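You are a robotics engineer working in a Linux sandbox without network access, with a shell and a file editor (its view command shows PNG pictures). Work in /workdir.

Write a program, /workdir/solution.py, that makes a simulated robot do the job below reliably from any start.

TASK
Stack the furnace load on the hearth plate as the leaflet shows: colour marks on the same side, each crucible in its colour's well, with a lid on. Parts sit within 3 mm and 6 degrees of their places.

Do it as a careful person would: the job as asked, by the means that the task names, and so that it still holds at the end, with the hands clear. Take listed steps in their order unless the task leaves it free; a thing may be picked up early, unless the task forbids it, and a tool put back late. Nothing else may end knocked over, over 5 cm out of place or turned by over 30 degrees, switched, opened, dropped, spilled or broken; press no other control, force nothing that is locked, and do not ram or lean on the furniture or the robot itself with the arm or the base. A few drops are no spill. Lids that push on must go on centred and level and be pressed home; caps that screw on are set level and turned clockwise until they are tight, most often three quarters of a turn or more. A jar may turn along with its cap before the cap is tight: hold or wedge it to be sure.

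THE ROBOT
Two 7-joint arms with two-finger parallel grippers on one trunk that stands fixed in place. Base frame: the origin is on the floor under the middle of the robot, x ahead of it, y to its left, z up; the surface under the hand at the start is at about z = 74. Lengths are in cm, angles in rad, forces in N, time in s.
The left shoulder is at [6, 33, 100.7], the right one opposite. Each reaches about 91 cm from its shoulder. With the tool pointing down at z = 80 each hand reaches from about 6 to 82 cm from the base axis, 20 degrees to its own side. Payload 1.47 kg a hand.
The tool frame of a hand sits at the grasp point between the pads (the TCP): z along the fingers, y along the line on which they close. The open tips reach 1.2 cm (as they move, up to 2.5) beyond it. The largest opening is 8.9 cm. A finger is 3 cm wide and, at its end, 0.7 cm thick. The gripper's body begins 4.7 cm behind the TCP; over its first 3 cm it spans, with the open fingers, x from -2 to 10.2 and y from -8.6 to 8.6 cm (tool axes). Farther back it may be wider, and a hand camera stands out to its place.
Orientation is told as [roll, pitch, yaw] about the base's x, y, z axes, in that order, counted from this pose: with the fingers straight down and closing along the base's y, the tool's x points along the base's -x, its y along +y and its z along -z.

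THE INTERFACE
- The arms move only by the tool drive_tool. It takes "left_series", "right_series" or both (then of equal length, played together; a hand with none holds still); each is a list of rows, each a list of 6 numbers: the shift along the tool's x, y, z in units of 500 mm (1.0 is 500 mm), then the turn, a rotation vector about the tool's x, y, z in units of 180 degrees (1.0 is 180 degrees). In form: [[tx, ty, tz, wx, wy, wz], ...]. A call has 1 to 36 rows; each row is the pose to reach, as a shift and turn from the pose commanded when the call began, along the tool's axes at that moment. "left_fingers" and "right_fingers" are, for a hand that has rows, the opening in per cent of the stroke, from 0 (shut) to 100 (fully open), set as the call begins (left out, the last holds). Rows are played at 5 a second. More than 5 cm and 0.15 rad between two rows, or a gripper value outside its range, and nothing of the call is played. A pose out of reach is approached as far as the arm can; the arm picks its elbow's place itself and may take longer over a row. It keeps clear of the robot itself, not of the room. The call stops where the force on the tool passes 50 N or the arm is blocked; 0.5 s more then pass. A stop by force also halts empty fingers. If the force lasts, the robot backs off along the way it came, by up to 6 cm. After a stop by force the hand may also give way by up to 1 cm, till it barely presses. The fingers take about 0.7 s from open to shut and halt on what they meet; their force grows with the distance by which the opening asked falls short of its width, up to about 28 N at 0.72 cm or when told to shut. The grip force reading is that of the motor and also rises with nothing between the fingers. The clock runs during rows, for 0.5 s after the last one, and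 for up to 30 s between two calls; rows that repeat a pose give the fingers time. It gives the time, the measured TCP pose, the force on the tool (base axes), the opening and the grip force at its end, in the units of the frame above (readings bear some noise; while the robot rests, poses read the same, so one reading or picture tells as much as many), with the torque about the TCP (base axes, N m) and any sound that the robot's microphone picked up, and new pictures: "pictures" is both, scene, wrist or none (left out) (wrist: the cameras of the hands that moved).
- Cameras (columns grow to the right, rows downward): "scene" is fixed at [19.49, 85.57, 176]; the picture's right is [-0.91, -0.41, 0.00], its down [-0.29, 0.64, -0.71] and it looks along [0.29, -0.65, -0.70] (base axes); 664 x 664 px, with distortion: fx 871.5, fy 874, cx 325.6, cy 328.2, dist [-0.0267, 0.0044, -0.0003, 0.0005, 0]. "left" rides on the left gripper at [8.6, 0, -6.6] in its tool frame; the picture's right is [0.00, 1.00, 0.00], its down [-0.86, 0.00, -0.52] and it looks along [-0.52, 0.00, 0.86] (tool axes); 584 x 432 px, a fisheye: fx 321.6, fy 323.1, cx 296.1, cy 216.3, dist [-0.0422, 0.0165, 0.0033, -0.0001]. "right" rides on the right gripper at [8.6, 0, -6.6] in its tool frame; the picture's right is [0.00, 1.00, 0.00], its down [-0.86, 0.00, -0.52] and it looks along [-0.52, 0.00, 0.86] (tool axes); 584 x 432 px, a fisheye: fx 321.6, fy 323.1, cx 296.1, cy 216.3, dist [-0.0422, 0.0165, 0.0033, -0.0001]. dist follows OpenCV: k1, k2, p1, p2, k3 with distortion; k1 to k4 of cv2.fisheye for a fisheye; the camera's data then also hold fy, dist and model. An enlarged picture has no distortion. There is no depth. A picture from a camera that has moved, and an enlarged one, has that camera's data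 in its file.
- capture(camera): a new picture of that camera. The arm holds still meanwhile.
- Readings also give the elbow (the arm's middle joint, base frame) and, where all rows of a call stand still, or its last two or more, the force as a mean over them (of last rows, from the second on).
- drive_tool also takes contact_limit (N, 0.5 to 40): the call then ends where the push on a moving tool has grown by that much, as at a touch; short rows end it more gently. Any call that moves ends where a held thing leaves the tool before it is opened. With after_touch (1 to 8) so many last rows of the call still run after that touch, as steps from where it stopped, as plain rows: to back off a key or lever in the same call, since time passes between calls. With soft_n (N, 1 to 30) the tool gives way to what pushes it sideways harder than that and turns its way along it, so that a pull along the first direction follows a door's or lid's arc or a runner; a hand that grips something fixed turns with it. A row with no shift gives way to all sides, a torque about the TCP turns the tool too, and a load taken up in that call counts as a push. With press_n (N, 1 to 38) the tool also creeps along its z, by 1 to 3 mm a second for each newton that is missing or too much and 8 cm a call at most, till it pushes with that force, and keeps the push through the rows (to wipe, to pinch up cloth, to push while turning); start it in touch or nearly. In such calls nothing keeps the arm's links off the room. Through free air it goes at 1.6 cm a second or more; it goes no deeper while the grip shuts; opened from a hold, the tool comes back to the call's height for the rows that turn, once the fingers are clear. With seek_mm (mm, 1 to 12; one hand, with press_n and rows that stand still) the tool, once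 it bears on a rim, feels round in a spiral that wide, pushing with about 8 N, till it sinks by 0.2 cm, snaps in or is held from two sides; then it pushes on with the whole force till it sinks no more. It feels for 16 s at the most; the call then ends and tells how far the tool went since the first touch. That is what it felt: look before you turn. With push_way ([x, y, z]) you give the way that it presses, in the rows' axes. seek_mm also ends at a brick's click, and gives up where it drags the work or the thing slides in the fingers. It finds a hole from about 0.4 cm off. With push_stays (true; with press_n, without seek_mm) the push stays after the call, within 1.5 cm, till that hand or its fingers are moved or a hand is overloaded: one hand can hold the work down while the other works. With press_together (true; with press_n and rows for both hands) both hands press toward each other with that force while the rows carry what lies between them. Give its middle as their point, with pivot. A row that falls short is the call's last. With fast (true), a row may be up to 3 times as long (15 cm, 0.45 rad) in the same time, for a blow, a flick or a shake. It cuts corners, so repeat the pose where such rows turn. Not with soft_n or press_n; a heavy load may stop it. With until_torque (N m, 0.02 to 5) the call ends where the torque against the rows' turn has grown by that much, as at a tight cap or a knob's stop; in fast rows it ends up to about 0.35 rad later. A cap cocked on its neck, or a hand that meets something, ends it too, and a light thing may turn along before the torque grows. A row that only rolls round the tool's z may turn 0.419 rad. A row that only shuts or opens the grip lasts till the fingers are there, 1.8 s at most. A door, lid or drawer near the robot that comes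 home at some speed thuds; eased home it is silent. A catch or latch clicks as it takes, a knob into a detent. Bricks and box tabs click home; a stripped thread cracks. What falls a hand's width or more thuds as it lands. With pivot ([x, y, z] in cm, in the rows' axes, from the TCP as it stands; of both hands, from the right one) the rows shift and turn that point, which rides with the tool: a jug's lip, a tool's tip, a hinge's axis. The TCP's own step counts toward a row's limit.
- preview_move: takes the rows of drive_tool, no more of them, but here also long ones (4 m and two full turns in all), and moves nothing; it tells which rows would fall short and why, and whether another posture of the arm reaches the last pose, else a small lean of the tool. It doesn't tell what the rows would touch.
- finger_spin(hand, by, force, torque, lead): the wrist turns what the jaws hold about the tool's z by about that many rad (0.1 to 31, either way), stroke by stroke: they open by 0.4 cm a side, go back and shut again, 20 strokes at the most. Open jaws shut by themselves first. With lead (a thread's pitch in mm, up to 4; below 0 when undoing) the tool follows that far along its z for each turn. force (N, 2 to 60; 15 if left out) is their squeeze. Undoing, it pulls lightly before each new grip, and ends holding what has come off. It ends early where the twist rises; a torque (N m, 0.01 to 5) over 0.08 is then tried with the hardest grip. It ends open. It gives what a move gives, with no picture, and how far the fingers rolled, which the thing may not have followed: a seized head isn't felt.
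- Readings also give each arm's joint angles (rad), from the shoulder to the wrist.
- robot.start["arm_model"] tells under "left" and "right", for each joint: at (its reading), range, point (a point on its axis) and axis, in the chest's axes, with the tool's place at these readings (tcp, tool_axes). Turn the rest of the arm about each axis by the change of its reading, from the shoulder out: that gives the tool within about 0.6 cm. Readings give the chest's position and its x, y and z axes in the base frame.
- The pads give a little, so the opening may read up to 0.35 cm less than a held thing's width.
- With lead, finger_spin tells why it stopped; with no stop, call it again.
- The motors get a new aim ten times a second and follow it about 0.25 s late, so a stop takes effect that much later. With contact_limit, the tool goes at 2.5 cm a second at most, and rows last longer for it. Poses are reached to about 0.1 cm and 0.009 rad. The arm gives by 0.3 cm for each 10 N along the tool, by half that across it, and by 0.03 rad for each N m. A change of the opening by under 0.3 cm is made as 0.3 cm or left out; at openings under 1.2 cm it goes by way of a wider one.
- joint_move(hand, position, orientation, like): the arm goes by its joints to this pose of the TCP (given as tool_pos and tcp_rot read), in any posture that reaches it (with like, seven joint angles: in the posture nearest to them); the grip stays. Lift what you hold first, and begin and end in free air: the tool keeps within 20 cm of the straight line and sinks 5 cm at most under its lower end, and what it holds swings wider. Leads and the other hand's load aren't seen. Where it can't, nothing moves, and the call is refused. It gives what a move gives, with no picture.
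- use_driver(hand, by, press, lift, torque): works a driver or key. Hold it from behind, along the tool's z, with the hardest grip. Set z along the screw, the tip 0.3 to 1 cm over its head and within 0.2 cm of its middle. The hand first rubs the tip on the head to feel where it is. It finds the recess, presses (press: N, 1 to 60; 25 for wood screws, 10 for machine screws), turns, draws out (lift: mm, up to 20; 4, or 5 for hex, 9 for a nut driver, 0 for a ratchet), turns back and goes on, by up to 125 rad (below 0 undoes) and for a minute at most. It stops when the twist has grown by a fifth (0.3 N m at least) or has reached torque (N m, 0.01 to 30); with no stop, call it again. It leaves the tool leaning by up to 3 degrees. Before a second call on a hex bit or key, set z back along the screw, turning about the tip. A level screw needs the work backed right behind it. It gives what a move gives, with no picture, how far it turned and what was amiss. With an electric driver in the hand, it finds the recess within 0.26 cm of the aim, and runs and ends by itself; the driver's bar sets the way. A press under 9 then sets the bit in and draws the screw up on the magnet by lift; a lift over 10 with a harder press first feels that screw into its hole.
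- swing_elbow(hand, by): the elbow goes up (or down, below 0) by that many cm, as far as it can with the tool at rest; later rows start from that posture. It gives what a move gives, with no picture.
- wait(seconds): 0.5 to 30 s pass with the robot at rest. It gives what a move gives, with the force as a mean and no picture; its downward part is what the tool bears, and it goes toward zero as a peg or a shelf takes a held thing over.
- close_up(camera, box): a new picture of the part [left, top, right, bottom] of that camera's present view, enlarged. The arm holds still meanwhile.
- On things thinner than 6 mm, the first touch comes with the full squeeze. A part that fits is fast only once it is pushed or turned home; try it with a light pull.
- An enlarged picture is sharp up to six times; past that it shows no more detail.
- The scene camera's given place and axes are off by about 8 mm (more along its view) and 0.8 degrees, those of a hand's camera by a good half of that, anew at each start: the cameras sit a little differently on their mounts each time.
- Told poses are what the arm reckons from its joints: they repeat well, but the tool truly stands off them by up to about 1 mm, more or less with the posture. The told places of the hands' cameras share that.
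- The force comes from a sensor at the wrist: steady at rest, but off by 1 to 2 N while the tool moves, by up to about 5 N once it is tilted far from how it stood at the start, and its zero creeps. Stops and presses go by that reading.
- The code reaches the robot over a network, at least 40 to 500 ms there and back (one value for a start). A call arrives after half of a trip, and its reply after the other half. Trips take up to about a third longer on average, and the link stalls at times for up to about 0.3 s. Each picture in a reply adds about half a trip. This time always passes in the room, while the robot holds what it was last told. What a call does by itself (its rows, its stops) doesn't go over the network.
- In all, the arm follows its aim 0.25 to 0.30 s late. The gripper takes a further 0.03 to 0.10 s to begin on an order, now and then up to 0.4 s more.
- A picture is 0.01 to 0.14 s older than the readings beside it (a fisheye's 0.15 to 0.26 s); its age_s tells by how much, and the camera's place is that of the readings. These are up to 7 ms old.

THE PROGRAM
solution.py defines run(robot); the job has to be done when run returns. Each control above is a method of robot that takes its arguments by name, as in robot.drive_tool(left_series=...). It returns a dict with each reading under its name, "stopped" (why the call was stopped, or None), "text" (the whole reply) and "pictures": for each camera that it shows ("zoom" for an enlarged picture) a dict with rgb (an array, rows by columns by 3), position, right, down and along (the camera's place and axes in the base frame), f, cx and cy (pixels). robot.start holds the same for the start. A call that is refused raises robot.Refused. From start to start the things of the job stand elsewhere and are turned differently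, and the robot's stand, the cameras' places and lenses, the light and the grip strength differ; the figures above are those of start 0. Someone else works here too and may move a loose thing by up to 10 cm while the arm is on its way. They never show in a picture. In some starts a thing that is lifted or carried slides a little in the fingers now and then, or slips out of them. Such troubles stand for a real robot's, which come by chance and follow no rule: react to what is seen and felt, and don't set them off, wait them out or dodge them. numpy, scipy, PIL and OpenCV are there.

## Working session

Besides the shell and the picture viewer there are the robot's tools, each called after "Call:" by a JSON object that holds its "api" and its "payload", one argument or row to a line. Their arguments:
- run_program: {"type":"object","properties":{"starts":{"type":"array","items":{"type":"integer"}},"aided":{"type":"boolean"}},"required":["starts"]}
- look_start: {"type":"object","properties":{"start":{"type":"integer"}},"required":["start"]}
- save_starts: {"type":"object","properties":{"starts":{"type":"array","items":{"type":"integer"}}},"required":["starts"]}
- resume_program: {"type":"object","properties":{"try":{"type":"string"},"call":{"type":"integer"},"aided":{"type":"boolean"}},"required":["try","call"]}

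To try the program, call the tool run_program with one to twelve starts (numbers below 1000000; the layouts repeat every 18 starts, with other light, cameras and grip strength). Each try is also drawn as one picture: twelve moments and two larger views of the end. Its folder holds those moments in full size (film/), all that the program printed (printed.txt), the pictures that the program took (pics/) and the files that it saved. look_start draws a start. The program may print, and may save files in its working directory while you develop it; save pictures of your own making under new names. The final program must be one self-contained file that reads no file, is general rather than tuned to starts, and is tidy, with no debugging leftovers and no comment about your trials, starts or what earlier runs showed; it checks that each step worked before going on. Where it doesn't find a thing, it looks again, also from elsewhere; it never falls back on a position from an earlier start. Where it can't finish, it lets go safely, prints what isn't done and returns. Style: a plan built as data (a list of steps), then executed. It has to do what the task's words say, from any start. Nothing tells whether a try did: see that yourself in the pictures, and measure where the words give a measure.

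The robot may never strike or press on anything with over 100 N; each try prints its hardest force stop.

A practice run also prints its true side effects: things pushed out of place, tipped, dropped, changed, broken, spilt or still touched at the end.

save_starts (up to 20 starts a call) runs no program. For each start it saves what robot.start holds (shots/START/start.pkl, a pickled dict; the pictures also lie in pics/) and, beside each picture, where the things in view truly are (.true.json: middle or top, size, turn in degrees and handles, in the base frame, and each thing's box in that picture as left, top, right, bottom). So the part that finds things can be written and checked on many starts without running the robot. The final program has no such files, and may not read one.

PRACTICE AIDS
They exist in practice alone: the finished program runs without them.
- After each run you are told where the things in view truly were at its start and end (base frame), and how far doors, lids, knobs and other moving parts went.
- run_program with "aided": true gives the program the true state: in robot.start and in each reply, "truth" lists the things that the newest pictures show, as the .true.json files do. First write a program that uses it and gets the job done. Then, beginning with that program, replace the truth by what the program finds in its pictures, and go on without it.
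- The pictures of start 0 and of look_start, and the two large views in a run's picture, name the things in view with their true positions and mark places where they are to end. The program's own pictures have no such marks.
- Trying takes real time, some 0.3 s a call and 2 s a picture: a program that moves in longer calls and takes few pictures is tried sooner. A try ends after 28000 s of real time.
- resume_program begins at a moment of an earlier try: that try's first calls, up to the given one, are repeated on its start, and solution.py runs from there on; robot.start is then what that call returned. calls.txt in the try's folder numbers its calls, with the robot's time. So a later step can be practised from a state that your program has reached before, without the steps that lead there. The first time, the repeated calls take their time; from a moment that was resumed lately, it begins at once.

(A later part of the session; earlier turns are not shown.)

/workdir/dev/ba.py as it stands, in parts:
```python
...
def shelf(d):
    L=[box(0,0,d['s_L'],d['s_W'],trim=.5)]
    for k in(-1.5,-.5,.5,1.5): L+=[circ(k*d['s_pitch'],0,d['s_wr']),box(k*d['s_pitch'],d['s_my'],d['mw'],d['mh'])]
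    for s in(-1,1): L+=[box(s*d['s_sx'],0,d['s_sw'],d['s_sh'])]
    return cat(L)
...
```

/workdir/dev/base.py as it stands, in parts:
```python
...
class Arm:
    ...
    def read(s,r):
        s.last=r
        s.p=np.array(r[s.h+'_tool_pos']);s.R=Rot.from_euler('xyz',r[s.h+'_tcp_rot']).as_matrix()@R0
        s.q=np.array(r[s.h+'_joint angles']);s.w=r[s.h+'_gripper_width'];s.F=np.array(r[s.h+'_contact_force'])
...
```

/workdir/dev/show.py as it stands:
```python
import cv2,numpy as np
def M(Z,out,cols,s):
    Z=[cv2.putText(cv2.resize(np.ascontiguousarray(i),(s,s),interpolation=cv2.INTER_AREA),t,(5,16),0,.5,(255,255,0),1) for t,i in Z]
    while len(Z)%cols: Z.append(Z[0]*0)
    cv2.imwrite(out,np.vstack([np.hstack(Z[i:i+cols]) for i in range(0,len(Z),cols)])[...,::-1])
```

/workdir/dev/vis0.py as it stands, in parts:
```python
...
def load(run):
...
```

View /workdir/v/m.png

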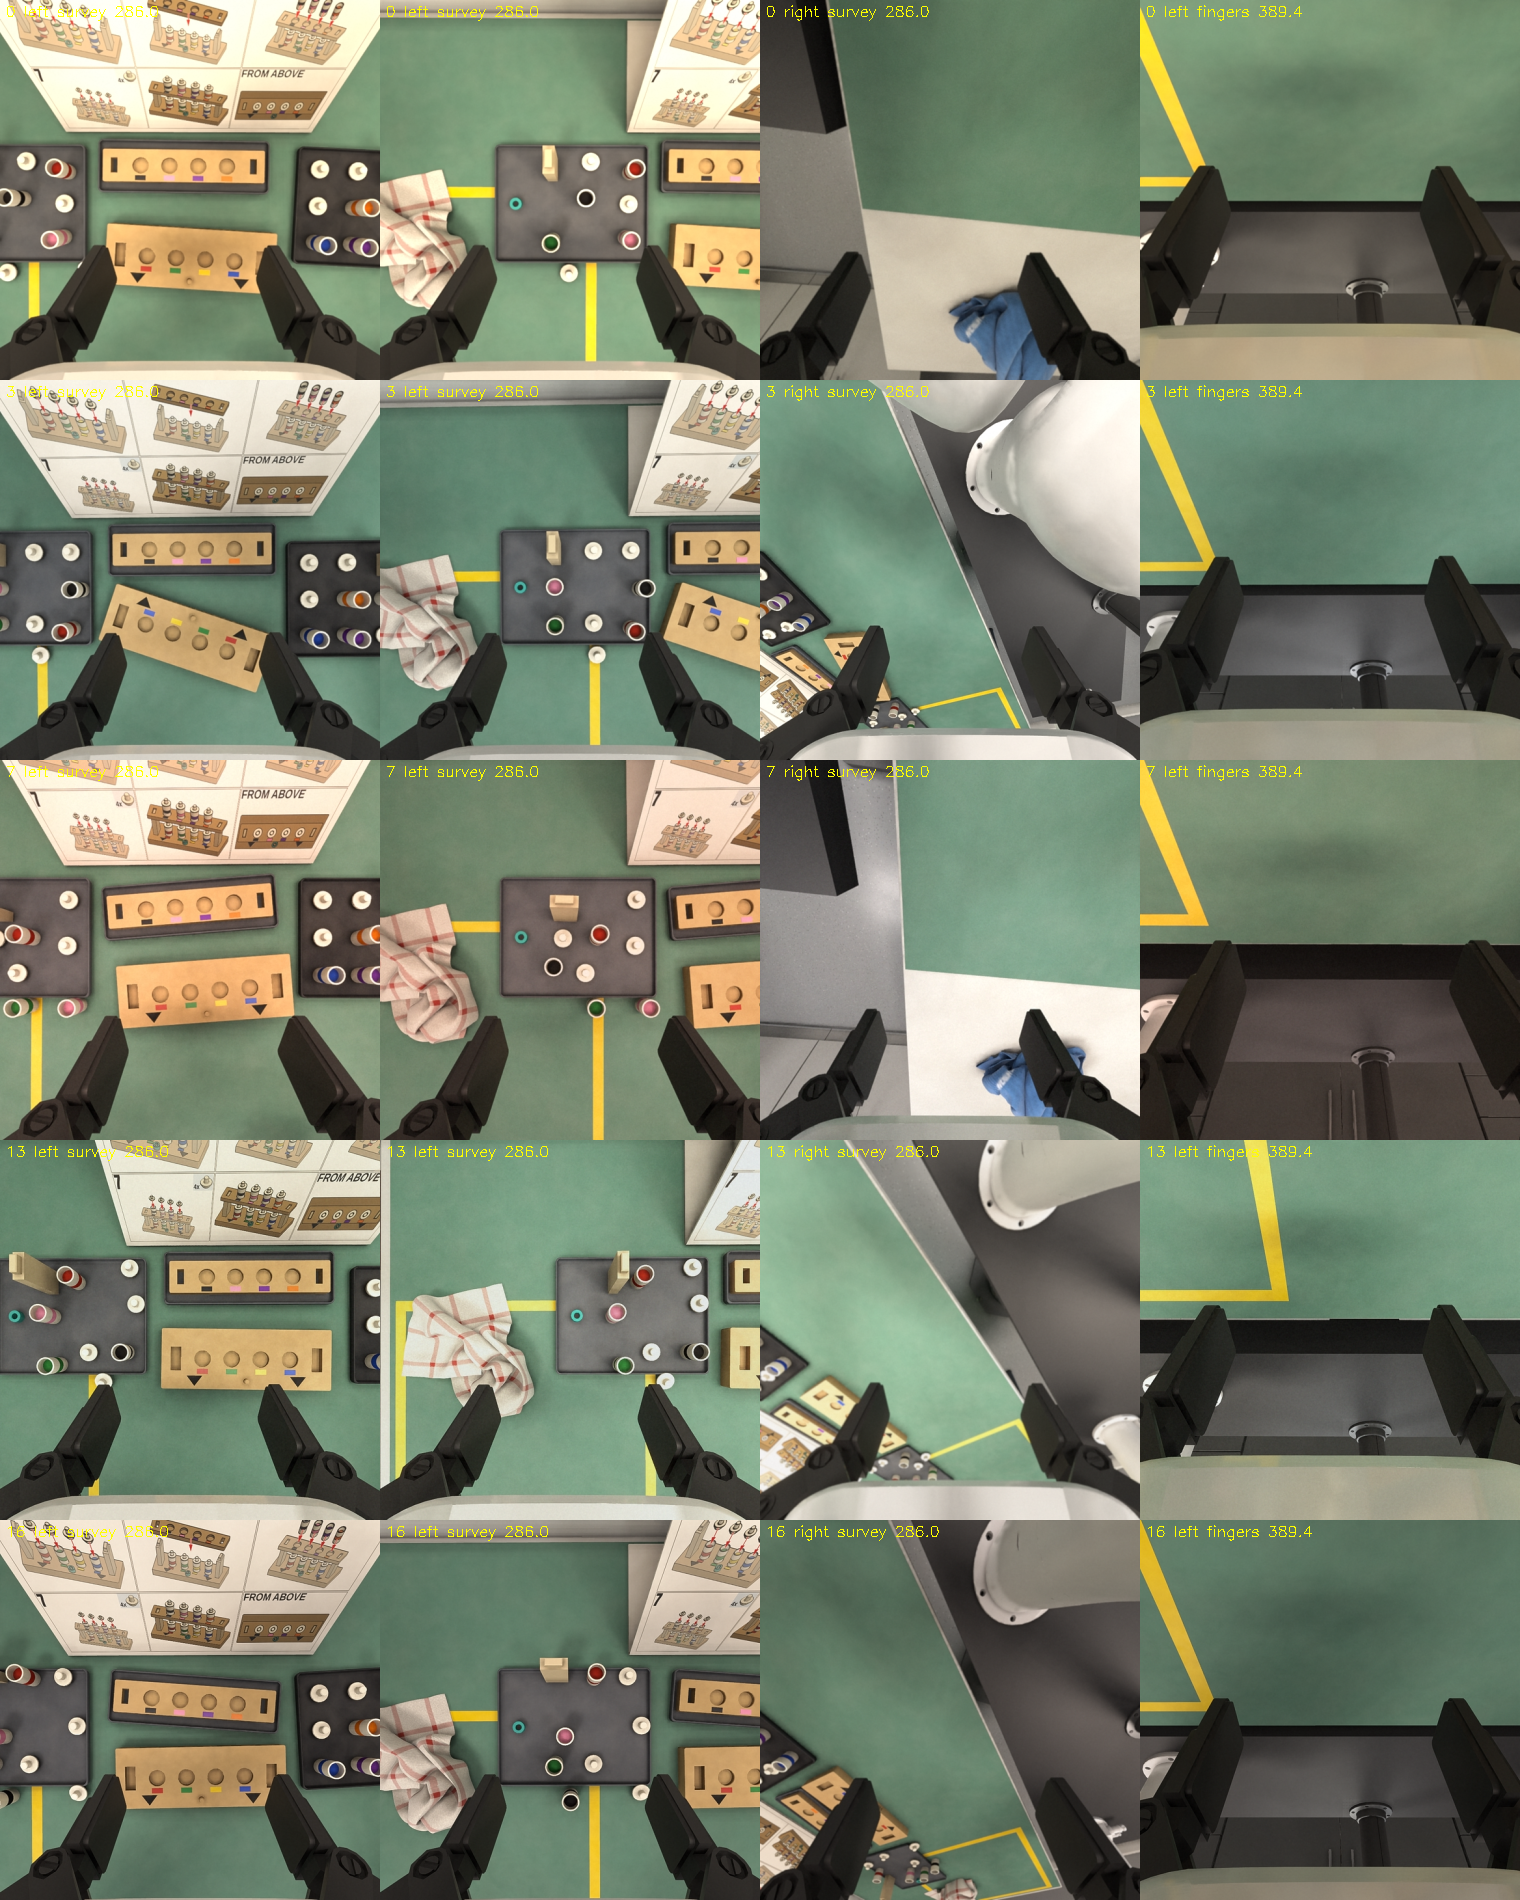

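View /workdir/v/m2.png

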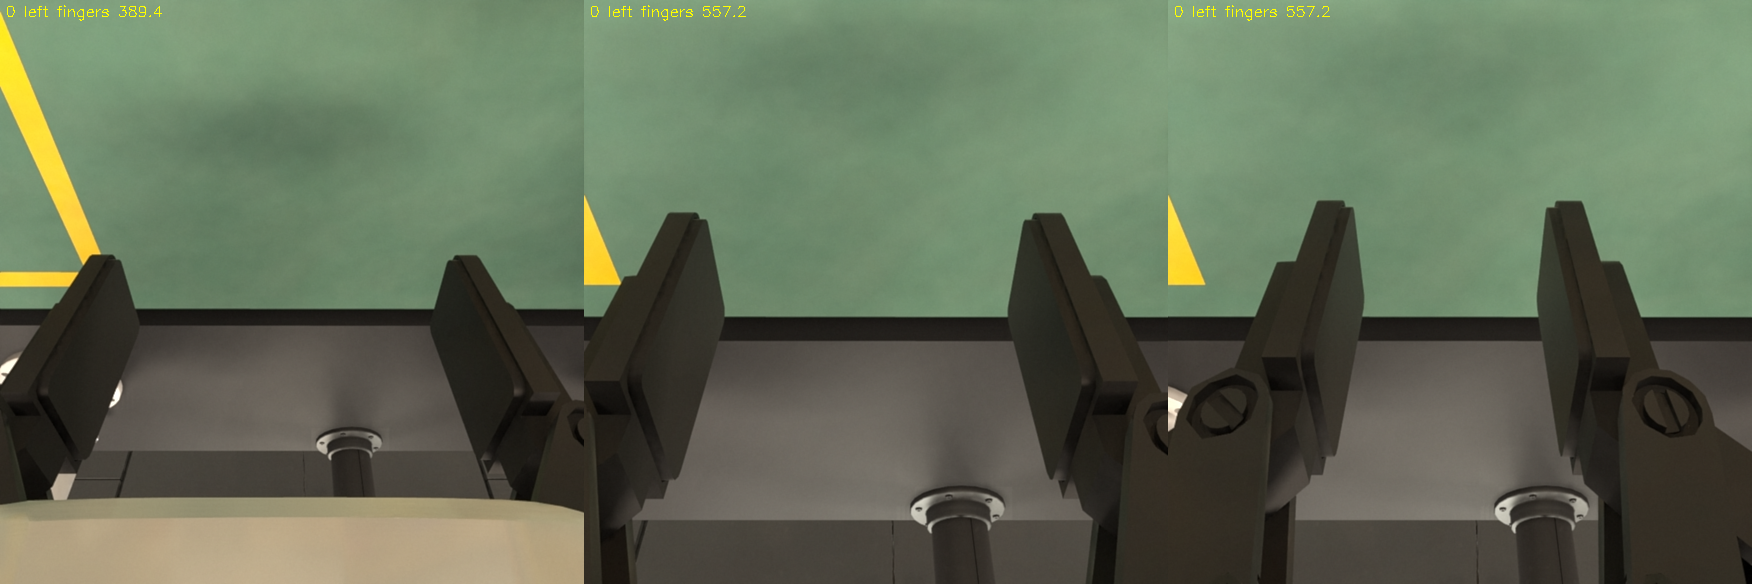

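```bash
cd /workdir; grep -E "right" runs/008_start3/out.txt | grep -v "^right_" | cut -c1-220 | head -12; grep -E "right" runs/008_start0/out.txt | grep -v "^right_" | cut -c1-220 | head -5; python3 - <<'EOF'
import pickle
L=pickle.load(open('runs/008_start3/log.pkl','rb'))
for t,r in L[3:5]: print(t,[l for l in r['text'].split('\n') if not l.startswith(('left_','chest'))])
EOF
```

```text
 right t 8.6 p [ 40.59 -36.78 102.18] err [-1.41  8.22  2.18] [ 5.300e-01  1.000e-02 -2.319e+01] q [ 2.318 -1.943 -0.426  2.105 -1.264  2.719 -3.063] w 8.89 0.1 F [ 1.1  0.1 -0.1] None
 right t 9.4 p [ 40.58 -36.92 102.26] err [-1.42  8.08  2.26] [-1.1000e-01 -7.0000e-02 -1.1348e+02] q [ 2.318 -1.936 -0.428  2.103 -1.264  2.724 -3.061] w 8.89 0.0 F [0.2 0.1 0.1] None
 right t 44.8 p [ 40.58 -36.9  102.28] err [  0.58 -28.9   12.28] [  -4.95   -3.25 -113.4 ] q [ 2.314 -1.934 -0.429  2.103 -1.262  2.721 -3.061] w 8.89 0.1 F [ 0.1  0.1 -0.6] None
right fingers right t 46.2 p [ 40.58 -36.9  102.28] err [  0.58 -28.9   12.28] [  -4.95   -3.25 -113.4 ] q [ 2.314 -1.934 -0.429  2.103 -1.262  2.721 -3.061] w 8.89 0.2 F [ 0.2  0.  -0.6] None
right fingers right t 48.1 p [ 40.58 -36.9  102.28] err [  0.58 -28.9   12.28] [  -4.95   -3.25 -113.4 ] q [ 2.314 -1.934 -0.429  2.103 -1.262  2.721 -3.061] w 6.4 0.0 F [-0.1 -0.1 -0.5] None
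right fingers right t 49.9 p [ 40.58 -36.9  102.28] err [  0.58 -28.9   12.28] [  -4.95   -3.25 -113.4 ] q [ 2.314 -1.934 -0.429  2.103 -1.262  2.721 -3.061] w 4.0 0.0 F [ 0.   0.2 -0.8] None
 right t 51.4 p [ 40.58 -36.9  102.28] err [  0.58 -28.9   12.28] [  -4.95   -3.25 -113.4 ] q [ 2.314 -1.934 -0.429  2.103 -1.262  2.721 -3.061] w 8.89 0.0 F [ 0.1  0.  -0.8] None
right survey right t 52.2 p [ 40.58 -36.9  102.28] err [-19.53 -33.9    5.87] [  30.58   20.06 -110.29] q [ 2.314 -1.934 -0.429  2.103 -1.262  2.721 -3.061] w 8.89 0.1 F [ 0.1  0.  -0.5] None
right survey right t 54.7 p [ 17.65 -26.96 102.26] err [-42.46   1.04   5.85] [  30.54   19.87 -110.28] q [ 2.185 -1.759 -0.384  2.597 -0.496  2.257 -2.37 ] w 8.89 0.1 F [ 0.3  0.2 -0.2] None
right plate right t 58.3 p [ 41.43 -32.26  96.62] err [-17.57 -28.16   7.47] [  30.67   20.15 -110.16] q [ 1.309 -1.707 -1.096  2.512 -1.028  1.463 -1.993] w 8.89 0.0 F [ 0.4  0.1 -0.5] None
right plate right t 61.0 p [ 49.98 -30.    97.16] err [ -4.13 -32.83  10.38] [  30.49   19.94 -110.27] q [ 2.126 -1.36  -1.278  1.585 -0.826  2.039 -2.747] w 8.89 0.0 F [ 0.4  0.1 -0.6] None
right plate right t 63.0 p [ 44.83 -32.93  95.7 ] err [-17.53 -29.93   6.94] [   2.64   21.93 -128.48] q [ 1.826 -2.016 -0.885  2.213 -1.239  2.037 -3.06 ] w 8.89 0.0 F [ 0.4 -0.1 -0.7] None
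 right t 11.0 p [ 42.24 -46.58 100.05] err [ 0.24 -1.58  0.05] [-0.16 -0.12  6.69] q [ 0.365  1.974 -2.653  2.075  1.461  2.688  3.061] w 8.9 0.0 F [-0.3  0.1  0. ] None
 right t 12.0 p [ 42.22 -46.61 100.08] err [ 0.22 -1.61  0.08] [ 1.000e-02 -1.800e-01  9.669e+01] q [ 0.363  1.97  -2.651  2.073  1.461  2.69   3.058] w 8.9 0.1 F [ 0.1 -0.2  0.3] None
 right t 51.1 p [  5.67 -52.75  90.07] err [-34.33 -44.75   0.07] [ 3.000e-02 -2.800e-01  9.671e+01] q [ 0.557  1.611 -2.353  2.957  0.876  1.698  2.154] w 8.9 0.1 F [-0.3 -0.4  0.6] None
right fingers right t 52.7 p [  5.7  -52.78  90.08] err [-34.3  -44.78   0.08] [ 1.000e-02 -1.000e-02  9.658e+01] q [ 0.559  1.618 -2.351  2.957  0.878  1.698  2.159] w 8.9 0.0 F [-0.2 -0.2  0.3] None
right fingers right t 55.0 p [  5.7  -52.78  90.08] err [-34.3  -44.78   0.08] [ 1.000e-02 -1.000e-02  9.658e+01] q [ 0.559  1.618 -2.351  2.957  0.878  1.698  2.159] w 6.4 0.0 F [ 0.  -0.2  0.5] None
 ['time: 8.6', 'right_tool_pos: [40.59, -36.78, 102.18]', 'right_tcp_rot: [0.002, -0.009, 1.166]', 'right_contact_force: [1.1, 0.1, -0.1]', 'right_wrist_torque: [-0.01, 0.15, -0.01]', 'right_gripper_width: 8.89', 'right_gripper_force: 0.1', 'right_joint angles: [2.318, -1.943, -0.426, 2.105, -1.264, 2.719, -3.063]', 'right_elbow: [27.3, -52.81, 94.49]', "right hand out of reach, approached as far as the arm can: row 9 (row 9: the arm would meet the robot's body; short by 0.3 cm and 0.017 rad)", "right joints allow a turn about the tool's z of: [6.283, 0.0]"]
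 ['time: 9.4', 'right_tool_pos: [40.58, -36.92, 102.26]', 'right_tcp_rot: [0.0, 0.002, 1.161]', 'right_contact_force: [0.2, 0.1, 0.1]', 'right_wrist_torque: [-0.02, 0.04, 0.0]', 'right_gripper_width: 8.89', 'right_gripper_force: 0.0', 'right_joint angles: [2.318, -1.936, -0.428, 2.103, -1.264, 2.724, -3.061]', 'right_elbow: [27.31, -52.9, 94.71]', "right hand out of reach, approached as far as the arm can: row 1 (row 1: the arm would meet the robot's body; short by 0.0 cm and 0.14 rad)", "right joints allow a turn about the tool's z of: [6.283, 0.0]"]
```

```bash
mkdir -p /workdir/src; cd /workdir/src; cat > 10_geometry.py <<'EOF'
"""Stack the furnace load on the hearth plate, in the order of the leaflet.

Everything is found with the hand cameras, by fitting the edges of known shapes to enlarged
pictures. Lengths are in cm, angles in degrees; a pose is a 4 x 4 matrix in the base frame.
"""
from dataclasses import dataclass
from functools import lru_cache
from itertools import product

import cv2
import numpy as np
from numpy.linalg import inv, norm
from scipy.optimize import linear_sum_assignment
from scipy.spatial import ConvexHull
from scipy.spatial.transform import Rotation


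class Trouble(Exception):
    """A try at a step failed; a fresh look and another try may help."""


# ---------------------------------------------------------------- poses

UP = np.array([0.0, 0.0, 1.0])
FLIP = np.diag([1.0, -1.0, -1.0, 1.0])


def rigid(at, rotation):
    matrix = np.eye(4)
    matrix[:3, :3], matrix[:3, 3] = rotation, at
    return matrix


def pose(at=(0, 0, 0), yaw=0, pitch=0, roll=0):
    return rigid(at, Rotation.from_euler("ZYX", [yaw, pitch, roll], degrees=True).as_matrix())


def tool_pose(at, yaw, lean=0, roll=0):
    """The camera stands out towards `yaw`; `lean` swings the fingers that way too."""
    return pose(at, yaw, -lean, roll) @ FLIP


def shifted(matrix, by):
    return rigid(matrix[:3, 3] + by, matrix[:3, :3])


def raised(matrix, by):
    return shifted(matrix, UP * by)


def carry(matrix, points):
    return np.asarray(points, float) @ matrix[:3, :3].T + matrix[:3, 3]


def unit(vectors):
    return vectors / np.maximum(norm(vectors, axis=-1, keepdims=True), 1e-9)


def wrap(angle):
    return (angle + 180) % 360 - 180


def yaw_of(matrix):
    return np.degrees(np.arctan2(matrix[1, 0], matrix[0, 0]))


def tilt_of(matrix):
    return np.degrees(np.arccos(np.clip(matrix[2, 2], -1, 1)))


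def angle_between(a, b):
    return np.degrees(Rotation.from_matrix(a[:3, :3].T @ b[:3, :3]).magnitude())


def distance(a, b):
    return norm(a[:3, 3] - b[:3, 3])


# ---------------------------------------------------------------- shapes

def circle(radius, z, x=0.0, y=0.0, sides=40):
    angles = np.arange(sides) * 2 * np.pi / sides
    return np.c_[x + radius * np.cos(angles), y + radius * np.sin(angles), np.full(sides, z)]


def oblong(length, width, z, x=0.0, y=0.0):
    corners = np.array([[-1, -1, 0], [1, -1, 0], [1, 1, 0], [-1, 1, 0]])
    return corners * [length / 2, width / 2, 0] + [x, y, z]


def cuboid(xs, ys, zs):
    return np.array(list(product(xs, ys, zs)), float)


def drum(radius, low, high, x=0.0, y=0.0):
    return np.vstack([circle(radius, z, x, y, sides=16) for z in (low, high)])


def along(starts, ends, side_a, side_b, mark, spacing=0.22, trim=0.12):
    """Edge samples, in rows of: point, tangent, normals of the faces left and right, mark."""
    rows = []
    for start, end, a, b in zip(starts, ends, side_a, side_b):
        length = norm(end - start)
        count = int(min(length / spacing, 12 + 1.5 * length))
        steps = np.linspace(trim, length - trim, count) / length if count > 1 else [0.5]
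        rows += [np.r_[start + (end - start) * s, (end - start) / length, a, b, mark]
                 for s in steps]
    return np.array(rows).reshape(-1, 13)


def loft(rings, marks=None, first=-UP, rails=True):
    """Edge samples of the surface through `rings`, which begins with a face normal to `first`.

    An edge shows where it is an outline. The rings in `marks` show anyway: +1 where the surface
    turns brighter there, -1 where it turns darker.
    """
    marks = marks or {}
    sides = len(rings[0])
    faces = [np.tile(first, (sides, 1))]
    faces += [unit(np.cross(np.roll(low, -1, 0) - low, high - low))
              for low, high in zip(rings, rings[1:])]
    faces.append(np.tile(UP, (sides, 1)))
    edges = [along(ring, np.roll(ring, -1, 0), faces[i + 1], faces[i], marks.get(i, 0))
             for i, ring in enumerate(rings)]
    for low, high, face in zip(rings, rings[1:], faces[1:]):
        if rails and norm(high[0] - low[0]) > 0.4:
            edges.append(along(low, high, np.roll(face, 1, 0), face, 0))
    return np.vstack(edges)


def lathe(profile, marks=None):
    return loft([circle(radius, z) for radius, z in profile], marks)


def inlay(outline):
    return loft([np.asarray(outline, float)], {0: -1}, first=UP)


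def planes_of(points):
    return np.unique(ConvexHull(points).equations.round(4), axis=0)


def whiteness(image):
    return image.min(-1)


def redness(image):
    return image[..., 0]


def tealness(image):
    return image[..., 1:].min(-1) - image[..., 0]


class Shape:
    """Edges for the cameras, convex lumps for hiding and colliding, and a colour key in which
    the body stands out bright."""

    def __init__(self, edges, lumps, key=redness):
        self.edges = np.vstack(edges)
        self.lumps = lumps
        self.planes = [planes_of(lump) for lump in lumps]
        self.corners = np.vstack(lumps)
        self.middle = (self.corners.min(0) + self.corners.max(0)) / 2
        self.radius = norm(self.corners - self.middle, axis=1).max()
        self.key = key

    def depth(self, points):
        """About how far outside the shape these points of its own frame are."""
        return np.min([(points @ p[:, :3].T + p[:, 3]).max(-1) for p in self.planes], axis=0)

    def hides(self, eye, points, grown):
        hidden = np.zeros(len(points), bool)
        for planes in self.planes:
            start = planes[:, :3] @ eye + planes[:, 3] - grown
            slope = (points - eye) @ planes[:, :3].T
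            cross = -start / np.where(abs(slope) < 1e-9, 1e-9, slope)
            enter = np.where(slope < 0, cross, 0).max(1)
            hidden |= enter < np.where(slope >= 0, cross, 1).min(1).clip(max=1)
        return hidden

    def outline(self, eye):
        """The edge samples in sight of `eye`: points, and tangents with the body to the left."""
        points, tangents, marks = self.edges[:, :3], self.edges[:, 3:6], self.edges[:, 12]
        left = (self.edges[:, 6:9] * (eye - points)).sum(1) > 0
        right = (self.edges[:, 9:12] * (eye - points)).sum(1) > 0
        signs = np.where(left & right, marks, left.astype(float) - right)
        points, tangents = points[signs != 0], (tangents * signs[:, None])[signs != 0]
        shown = ~self.hides(eye, points, -0.12)
        return points[shown], tangents[shown]


WELLS = (-7.2, -2.4, 2.4, 7.2)
SLOTS = (-11.6, 11.6)
PEG = (0.0, -3.5)
MARK_Y = -2.12
PLATE_THICK, SHELF_THICK, WELL_DEEP, SLOT_DEEP = 1.9, 1.1, 0.4, 1.0
CRUCIBLE_HIGH, PLUG_HIGH, SHOULDER_HIGH = 3.6, 0.5, 6.8


def board(length, width, thick, slot, *extras):
    """The plate or the shelf. Its origin is the middle of its top, its marks lie towards -y."""
    edges = [along(rim := oblong(length, width, 0), np.roll(rim, -1, 0), [UP] * 4,
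                   [(0, -1, 0), (1, 0, 0), (0, 1, 0), (-1, 0, 0)], 1, trim=0.5)]
    for x in WELLS:
        edges.append(loft([circle(1.41, 0, x), circle(1.34, -0.07, x), circle(1.34, -0.4, x)],
                          {1: -1}, first=UP, rails=False)[:80])
        edges.append(inlay(oblong(1.8, 0.85, 0.01, x, MARK_Y)))
    edges += [inlay(oblong(*slot, 0, x)) for x in SLOTS]
    return Shape(edges + list(extras),
                 [cuboid((-length / 2, length / 2), (-width / 2, width / 2), (-thick, 0))])


PLATE = board(28, 10, PLATE_THICK, (1.69, 3.89),
              *[inlay([(x - 1.26, -2.82, 0), (x, -4.47, 0), (x + 1.26, -2.82, 0)])
                for x in (-8.5, 8.5)])
SHELF = board(27, 5.4, SHELF_THICK, (1.09, 2.48))
CRUCIBLE = Shape(
    [lathe([(1.19, 0), (1.27, 0.08), (1.31, 1.3), (1.335, 2.2), (1.35, 3.55), (1.3, 3.6),
            (1.17, 3.6), (1.12, 3.55), (1.12, 3.3)], {2: -1, 3: 1})],
    [np.vstack([circle(1.27, 0, sides=16), circle(1.36, CRUCIBLE_HIGH, sides=16)])], whiteness)
LID = Shape(
    [lathe([(0.98, 0), (1.09, 0.12), (1.09, 0.5), (1.5, 0.5), (1.5, 0.72), (0.6, 0.85),
            (0.6, 1.82), (0.52, 1.9)])],
    [drum(1.09, 0, 0.5), drum(1.5, 0.5, 0.76), drum(0.6, 0.76, 1.9)], whiteness)
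RING = Shape(
    [lathe([(0.95, 0), (1.0, 0.05), (1.0, 0.85), (0.95, 0.9), (0.55, 0.9), (0.47, 0.82),
            (0.47, 0.6)], {2: 1})],
    [drum(1.0, 0, 0.9)], tealness)
PROP = Shape(
    [loft([oblong(1.6, 3.8, 0), oblong(1.6, 3.8, SHOULDER_HIGH)], {1: 1}),
     loft([oblong(1.0, 2.4, SHOULDER_HIGH), oblong(1.0, 2.4, 7.55), oblong(0.7, 2.1, 7.7)],
          first=UP)],
    [cuboid((-0.8, 0.8), (-1.9, 1.9), (0, SHOULDER_HIGH)),
     cuboid((-0.5, 0.5), (-1.2, 1.2), (SHOULDER_HIGH, 7.7))])


def tip_length(width):
    """How far the finger tips reach beyond the TCP: they swing on links as they shut."""
    return np.sqrt(5.33 ** 2 - ((width - 1.9) / 2) ** 2) - 2.84


@lru_cache(maxsize=64)
def gripper(width):
    """The hand in its tool frame. Its edges are those of the fingers that its camera sees."""
    tip, half = tip_length(width), width / 2
    edges, lumps = [], [cuboid((-2.7, 2.7), (-5.1, 5.1), (-15, -4.4)),
                        cuboid((-5, -2.7), (-1.8, 1.8), (-11.5, -7.3)),
                        cuboid((6.5, 10.3), (-1.4, 1.4), (-9.5, -5.2))]
    for side in (-1, 1):
        mirror = np.array([1, side, 1])
        for start, end in (((1.6, half + 0.7, tip - 0.45), (1.6, half + 0.7, tip - 3.4)),
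                           ((1.48, half + 0.25, tip - 0.12), (1.48, half + 0.65, tip - 0.12)),
                           ((1.1, half + 0.03, tip - 0.1), (-1.1, half + 0.03, tip - 0.1)),
                           ((-1.5, half + 0.03, tip - 0.5), (-1.5, half + 0.03, tip - 3.2))):
            edges.append(along([mirror * start], [mirror * end], [-UP], [-UP], 1, 0.05, 0.05))
        pad = [(x * across, y, tip - z) for across, z in ((1.2, 0), (1.49, 0.12), (1.6, 0.4), (1.6, 4))
               for x in (-1, 1) for y in (half, half + 0.7)]
        lumps += [mirror * np.array(pad),
                  mirror * cuboid((-0.8, 0.8), (half + 0.7, half + 1.4), (tip - 4, tip - 0.85)),
                  mirror * cuboid((-1.5, 1.5), (half + 0.2, half + 1.7), (tip - 6.5, tip - 4)),
                  mirror * np.vstack([cuboid((-1, 1), (half + 1.7,), (tip - 7, tip - 4.2)),
                                      cuboid((-1, 1), (half + 5.2,), (tip - 9, tip - 6))])]
    return Shape(edges, lumps)
EOF
cat > 20_vision.py <<'EOF'


# ---------------------------------------------------------------- vision

class View:
    """An enlarged picture of a hand's camera, with the pose of that hand."""

    def __init__(self, picture, tool, mount, width):
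        self.image = cv2.GaussianBlur(picture["rgb"].astype(np.float32), (0, 0), 0.7)
        self.focal = picture["f"]
        self.centre = np.array([picture["cx"], picture["cy"]]) - 0.5
        self.tool, self.camera = tool, tool @ mount
        self.eye = self.camera[:3, 3]
        self.hand = gripper(round(width, 2))
        self.fields = {}

    def project(self, points):
        local = (points - self.eye) @ self.camera[:3, :3]
        return local[..., :2] / np.maximum(local[..., 2:], 0.1) * self.focal + self.centre

    def inside(self, pixels, border=4):
        return ((pixels > border) & (pixels < np.array(self.image.shape[1::-1]) - border)).all(-1)

    def sample(self, pixels):
        return cv2.remap(self.image, np.atleast_3d(pixels).astype(np.float32), None,
                         cv2.INTER_CUBIC, borderMode=cv2.BORDER_REPLICATE)

    def shows(self, points, blockers=()):
        """Which points are in the picture and not behind a blocker, given as (shape, pose)."""
        shown = self.inside(self.project(points))
        for shape, at in blockers:
            local = inv(at)
            shown[shown] = ~shape.hides(carry(local, self.eye), carry(local, points[shown]), 0.06)
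        return shown

    def fingers(self):
        return Shape.__new__(Shape)

    def field(self, key, blur):
        """The direction in which the key brightens, as unit vectors at clear edges."""
        if (key, blur) not in self.fields:
            smooth = cv2.GaussianBlur(key(np.log(self.image + 12)), (0, 0), blur)
            slope = np.dstack(np.gradient(smooth)[::-1]) * blur
            self.fields[key, blur] = slope / np.hypot(norm(slope, axis=2, keepdims=True), 0.05)
        return self.fields[key, blur]

    def lefts(self, points, tangents):
        """Pixels of edge samples, and the picture's direction to the left of each edge."""
        pixels = self.project(points)
        ahead = unit(self.project(points + 0.01 * tangents) - pixels)
        return pixels, np.c_[ahead[:, 1], -ahead[:, 0]]

    def snap(self, pixels, normals, reach):
        """Offset along each normal of the best edge within `reach` pixels, and its contrast."""
        steps = np.arange(-reach - 1.5, reach + 1.6, 0.5)
        line = pixels[:, None] + steps[:, None] * normals[:, None]
        aside = (normals[:, ::-1] * [1, -1])[:, None]
        profile = sum(self.sample(line + k * aside) for k in (-1.2, 0, 1.2)) / 3
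        slope = norm(profile[:, 2:] - profile[:, :-2], axis=2)
        peak = (slope[:, 1:-1] >= slope[:, :-2]) & (slope[:, 1:-1] > slope[:, 2:])
        liking = np.exp(-(steps[2:-2] / reach) ** 2)
        best = np.argmax(peak * np.sqrt(slope[:, 1:-1]) * liking, axis=1)
        rows = np.arange(len(pixels))
        before, top, after = (slope[rows, best + k] for k in range(3))
        offset = 0.25 * (before - after) / np.minimum(before - 2 * top + after, -1e-6)
        level = norm(profile[rows, best + 2], axis=1) + 40
        return steps[best + 2] + offset.clip(-0.5, 0.5), peak[rows, best] * top / level


@dataclass
class Fit:
    pose: np.ndarray
    support: float
    count: int


def fit(view, shape, start, slack, blockers=(), reach=0.3, axes=np.eye(4)):
    """Move a shape from `start` till its edges lie on those of the picture.

    `slack` says how far it may shift along and turn about the `axes`; `reach` is how far off
    the start may be. The support is the share of its edges in sight that were found.
    """
    at, axes = start.copy(), axes[:3, :3]
    stiffness = 1 / (np.r_[slack[:3], np.radians(slack[3:])] + 1e-6) ** 2
    moved = np.zeros(6)
    scale = view.focal / norm(carry(at, shape.middle) - view.eye)
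    for search in np.geomspace(max(reach * scale, 2.5), 2, 5):
        points, tangents = shape.outline(carry(inv(at), view.eye))
        points, tangents = carry(at, points), tangents @ at[:3, :3].T
        shown = view.shows(points, blockers)
        if shown.sum() < 12:
            return Fit(start, 0.0, 0)
        points, tangents = points[shown], tangents[shown]
        pixels, normals = view.lefts(points, tangents)
        offsets, contrast = view.snap(pixels, normals, search)
        pivot = carry(at, shape.middle)
        motions = [np.broadcast_to(axis, points.shape) for axis in axes.T]
        motions += [np.cross(axis, points - pivot) for axis in axes.T]
        rates = np.stack([((view.project(points + 1e-3 * motion) - pixels) * normals).sum(1) / 1e-3
                          for motion in motions], axis=1)
        trust = np.clip(contrast / 0.03, 0, 1) ** 2
        step = np.zeros(6)
        for spread in np.geomspace(search, max(0.2 * search, 0.5), 5):
            misfit = offsets - rates @ step
            weighted = rates.T * trust / (1 + (misfit / spread) ** 2) ** 2
            step = np.linalg.solve(weighted @ rates + np.diag(stiffness),
                                   weighted @ offsets - stiffness * moved)
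        moved += step
        turn = Rotation.from_rotvec(axes @ step[3:]).as_matrix()
        at = rigid(pivot + axes @ step[:3] - turn @ pivot, turn) @ at
    found = (abs(offsets - rates @ step) < max(1.0, 0.025 * scale)) & (contrast > 0.012)
    return Fit(at, found.mean(), len(found))
EOF
cat > ../dev/lib.py <<'EOF'
import glob,pickle,sys,os
_src=''.join(open(f).read() for f in sorted(glob.glob('/workdir/src/[0-9]*.py')))
exec(compile(_src,'src','exec'))
from show import M
np.set_printoptions(precision=3,suppress=True,linewidth=200)
def draw(view,items,blockers=(),scale=1,img=None):
    im=view.image.clip(0,255).astype(np.uint8).copy() if img is None else img
    if scale!=1 and img is None: im=cv2.resize(im,None,fx=scale,fy=scale,interpolation=cv2.INTER_CUBIC)
    for shape,at in items:
        P,T=shape.outline(carry(inv(at),view.eye));P=carry(at,P);T=T@at[:3,:3].T
        ok=view.shows(P,blockers);P,T=P[ok],T[ok]
        if not len(P):continue
        u,n=view.lefts(P,T);o,c=view.snap(u,n,2)
        for a,b,cc in zip(u,o,c):
            col=(0,255,0) if abs(b)<1 and cc>.012 else (255,0,0)
            cv2.circle(im,tuple((((a+.5)*scale-.5)*16).round().astype(int)),16,col,-1,cv2.LINE_AA,4)
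    return im
def oldviews(run):
    L=pickle.load(open(f'/workdir/runs/{run}/log.pkl','rb'));out=[];S={}
    for t,r in L:
        for h in('left','right'):
            if h+'_tool_pos' in r:
                S[h]=(rigid(r[h+'_tool_pos'],Rotation.from_euler('xyz',r[h+'_tcp_rot']).as_matrix()@np.diag([-1,1,-1])),r[h+'_gripper_width'])
        z=r['pictures'].get('zoom')
        if z is not None and z['rgb'].shape[0]==584:
            h='right' if t.startswith('right') else 'left'
            out.append((t,z,*S[h]))
    return out
_a=np.arcsin(.5172)
MOUNT0=rigid([8.63,0,-6.62],np.array([[0,1,0],[-np.cos(_a),0,-np.sin(_a)],[-np.sin(_a),0,np.cos(_a)]]).T)
EOF
cd ../dev; cat > t1.py <<'EOF'
from lib import *
import time
Z=[]
for s in(0,3,7,13,16):
  for t,z,T,w in oldviews(f'008_start{s}')[:3]:
    v=View(z,T,MOUNT0,w)
    sh=v.hand; sh.hides=lambda e,p,g:np.zeros(len(p),bool)
    f=fit(v,sh,T,[.5,.5,.5,.7,.7,.7],reach=.9,axes=T)
    D=inv(T)@f.pose; m=inv(D)@MOUNT0
    print(s,w,m[:3,3],np.degrees(Rotation.from_matrix(D[:3,:3].T).as_rotvec()),f.support)
    if s==0:Z.append((t,draw(v,[(sh,f.pose)])))
M(Z,'../v/m.png',3,584)
EOF
python3 t1.py
```

```text
0 8.9 [ 8.566  0.139 -6.986] [-0.189  0.072 -0.276] 0.9727272727272728
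0 6.4 [ 8.588  0.114 -6.976] [-0.301 -0.051 -0.342] 0.9722222222222222
0 4.0 [ 8.546  0.144 -7.045] [-0.177  0.297 -0.293] 1.0
3 8.89 [ 9.354 -0.084 -7.156] [ 0.127 -0.065  0.457] 0.990909090909091
3 6.4 [ 9.332 -0.02  -7.223] [0.334 0.205 0.6  ] 0.9814814814814815
3 4.0 [ 9.293 -0.053 -7.28 ] [0.227 0.495 0.503] 1.0
7 8.87 [ 8.542 -0.459 -6.46 ] [-1.235  0.352  2.139] 0.6018518518518519
7 6.39 [ 8.521 -0.716 -6.098] [0.186 0.08  0.28 ] 1.0
7 4.0 [ 8.607  0.34  -4.985] [ 0.336 -0.012  4.588] 0.3888888888888889
13 8.88 [ 8.589  0.109 -7.132] [0.094 0.301 0.233] 0.9818181818181818
13 6.4 [ 8.64   0.063 -7.147] [-0.082  0.152  0.122] 0.9814814814814815
13 4.0 [ 8.635  0.068 -7.164] [-0.039  0.213  0.066] 1.0
16 8.87 [ 9.003 -0.355 -6.739] [0.027 0.193 0.052] 0.9727272727272728
16 6.39 [ 9.002 -0.331 -6.802] [0.1   0.385 0.119] 1.0
16 4.0 [ 8.997 -0.33  -6.855] [0.091 0.548 0.148] 0.9907407407407407
```

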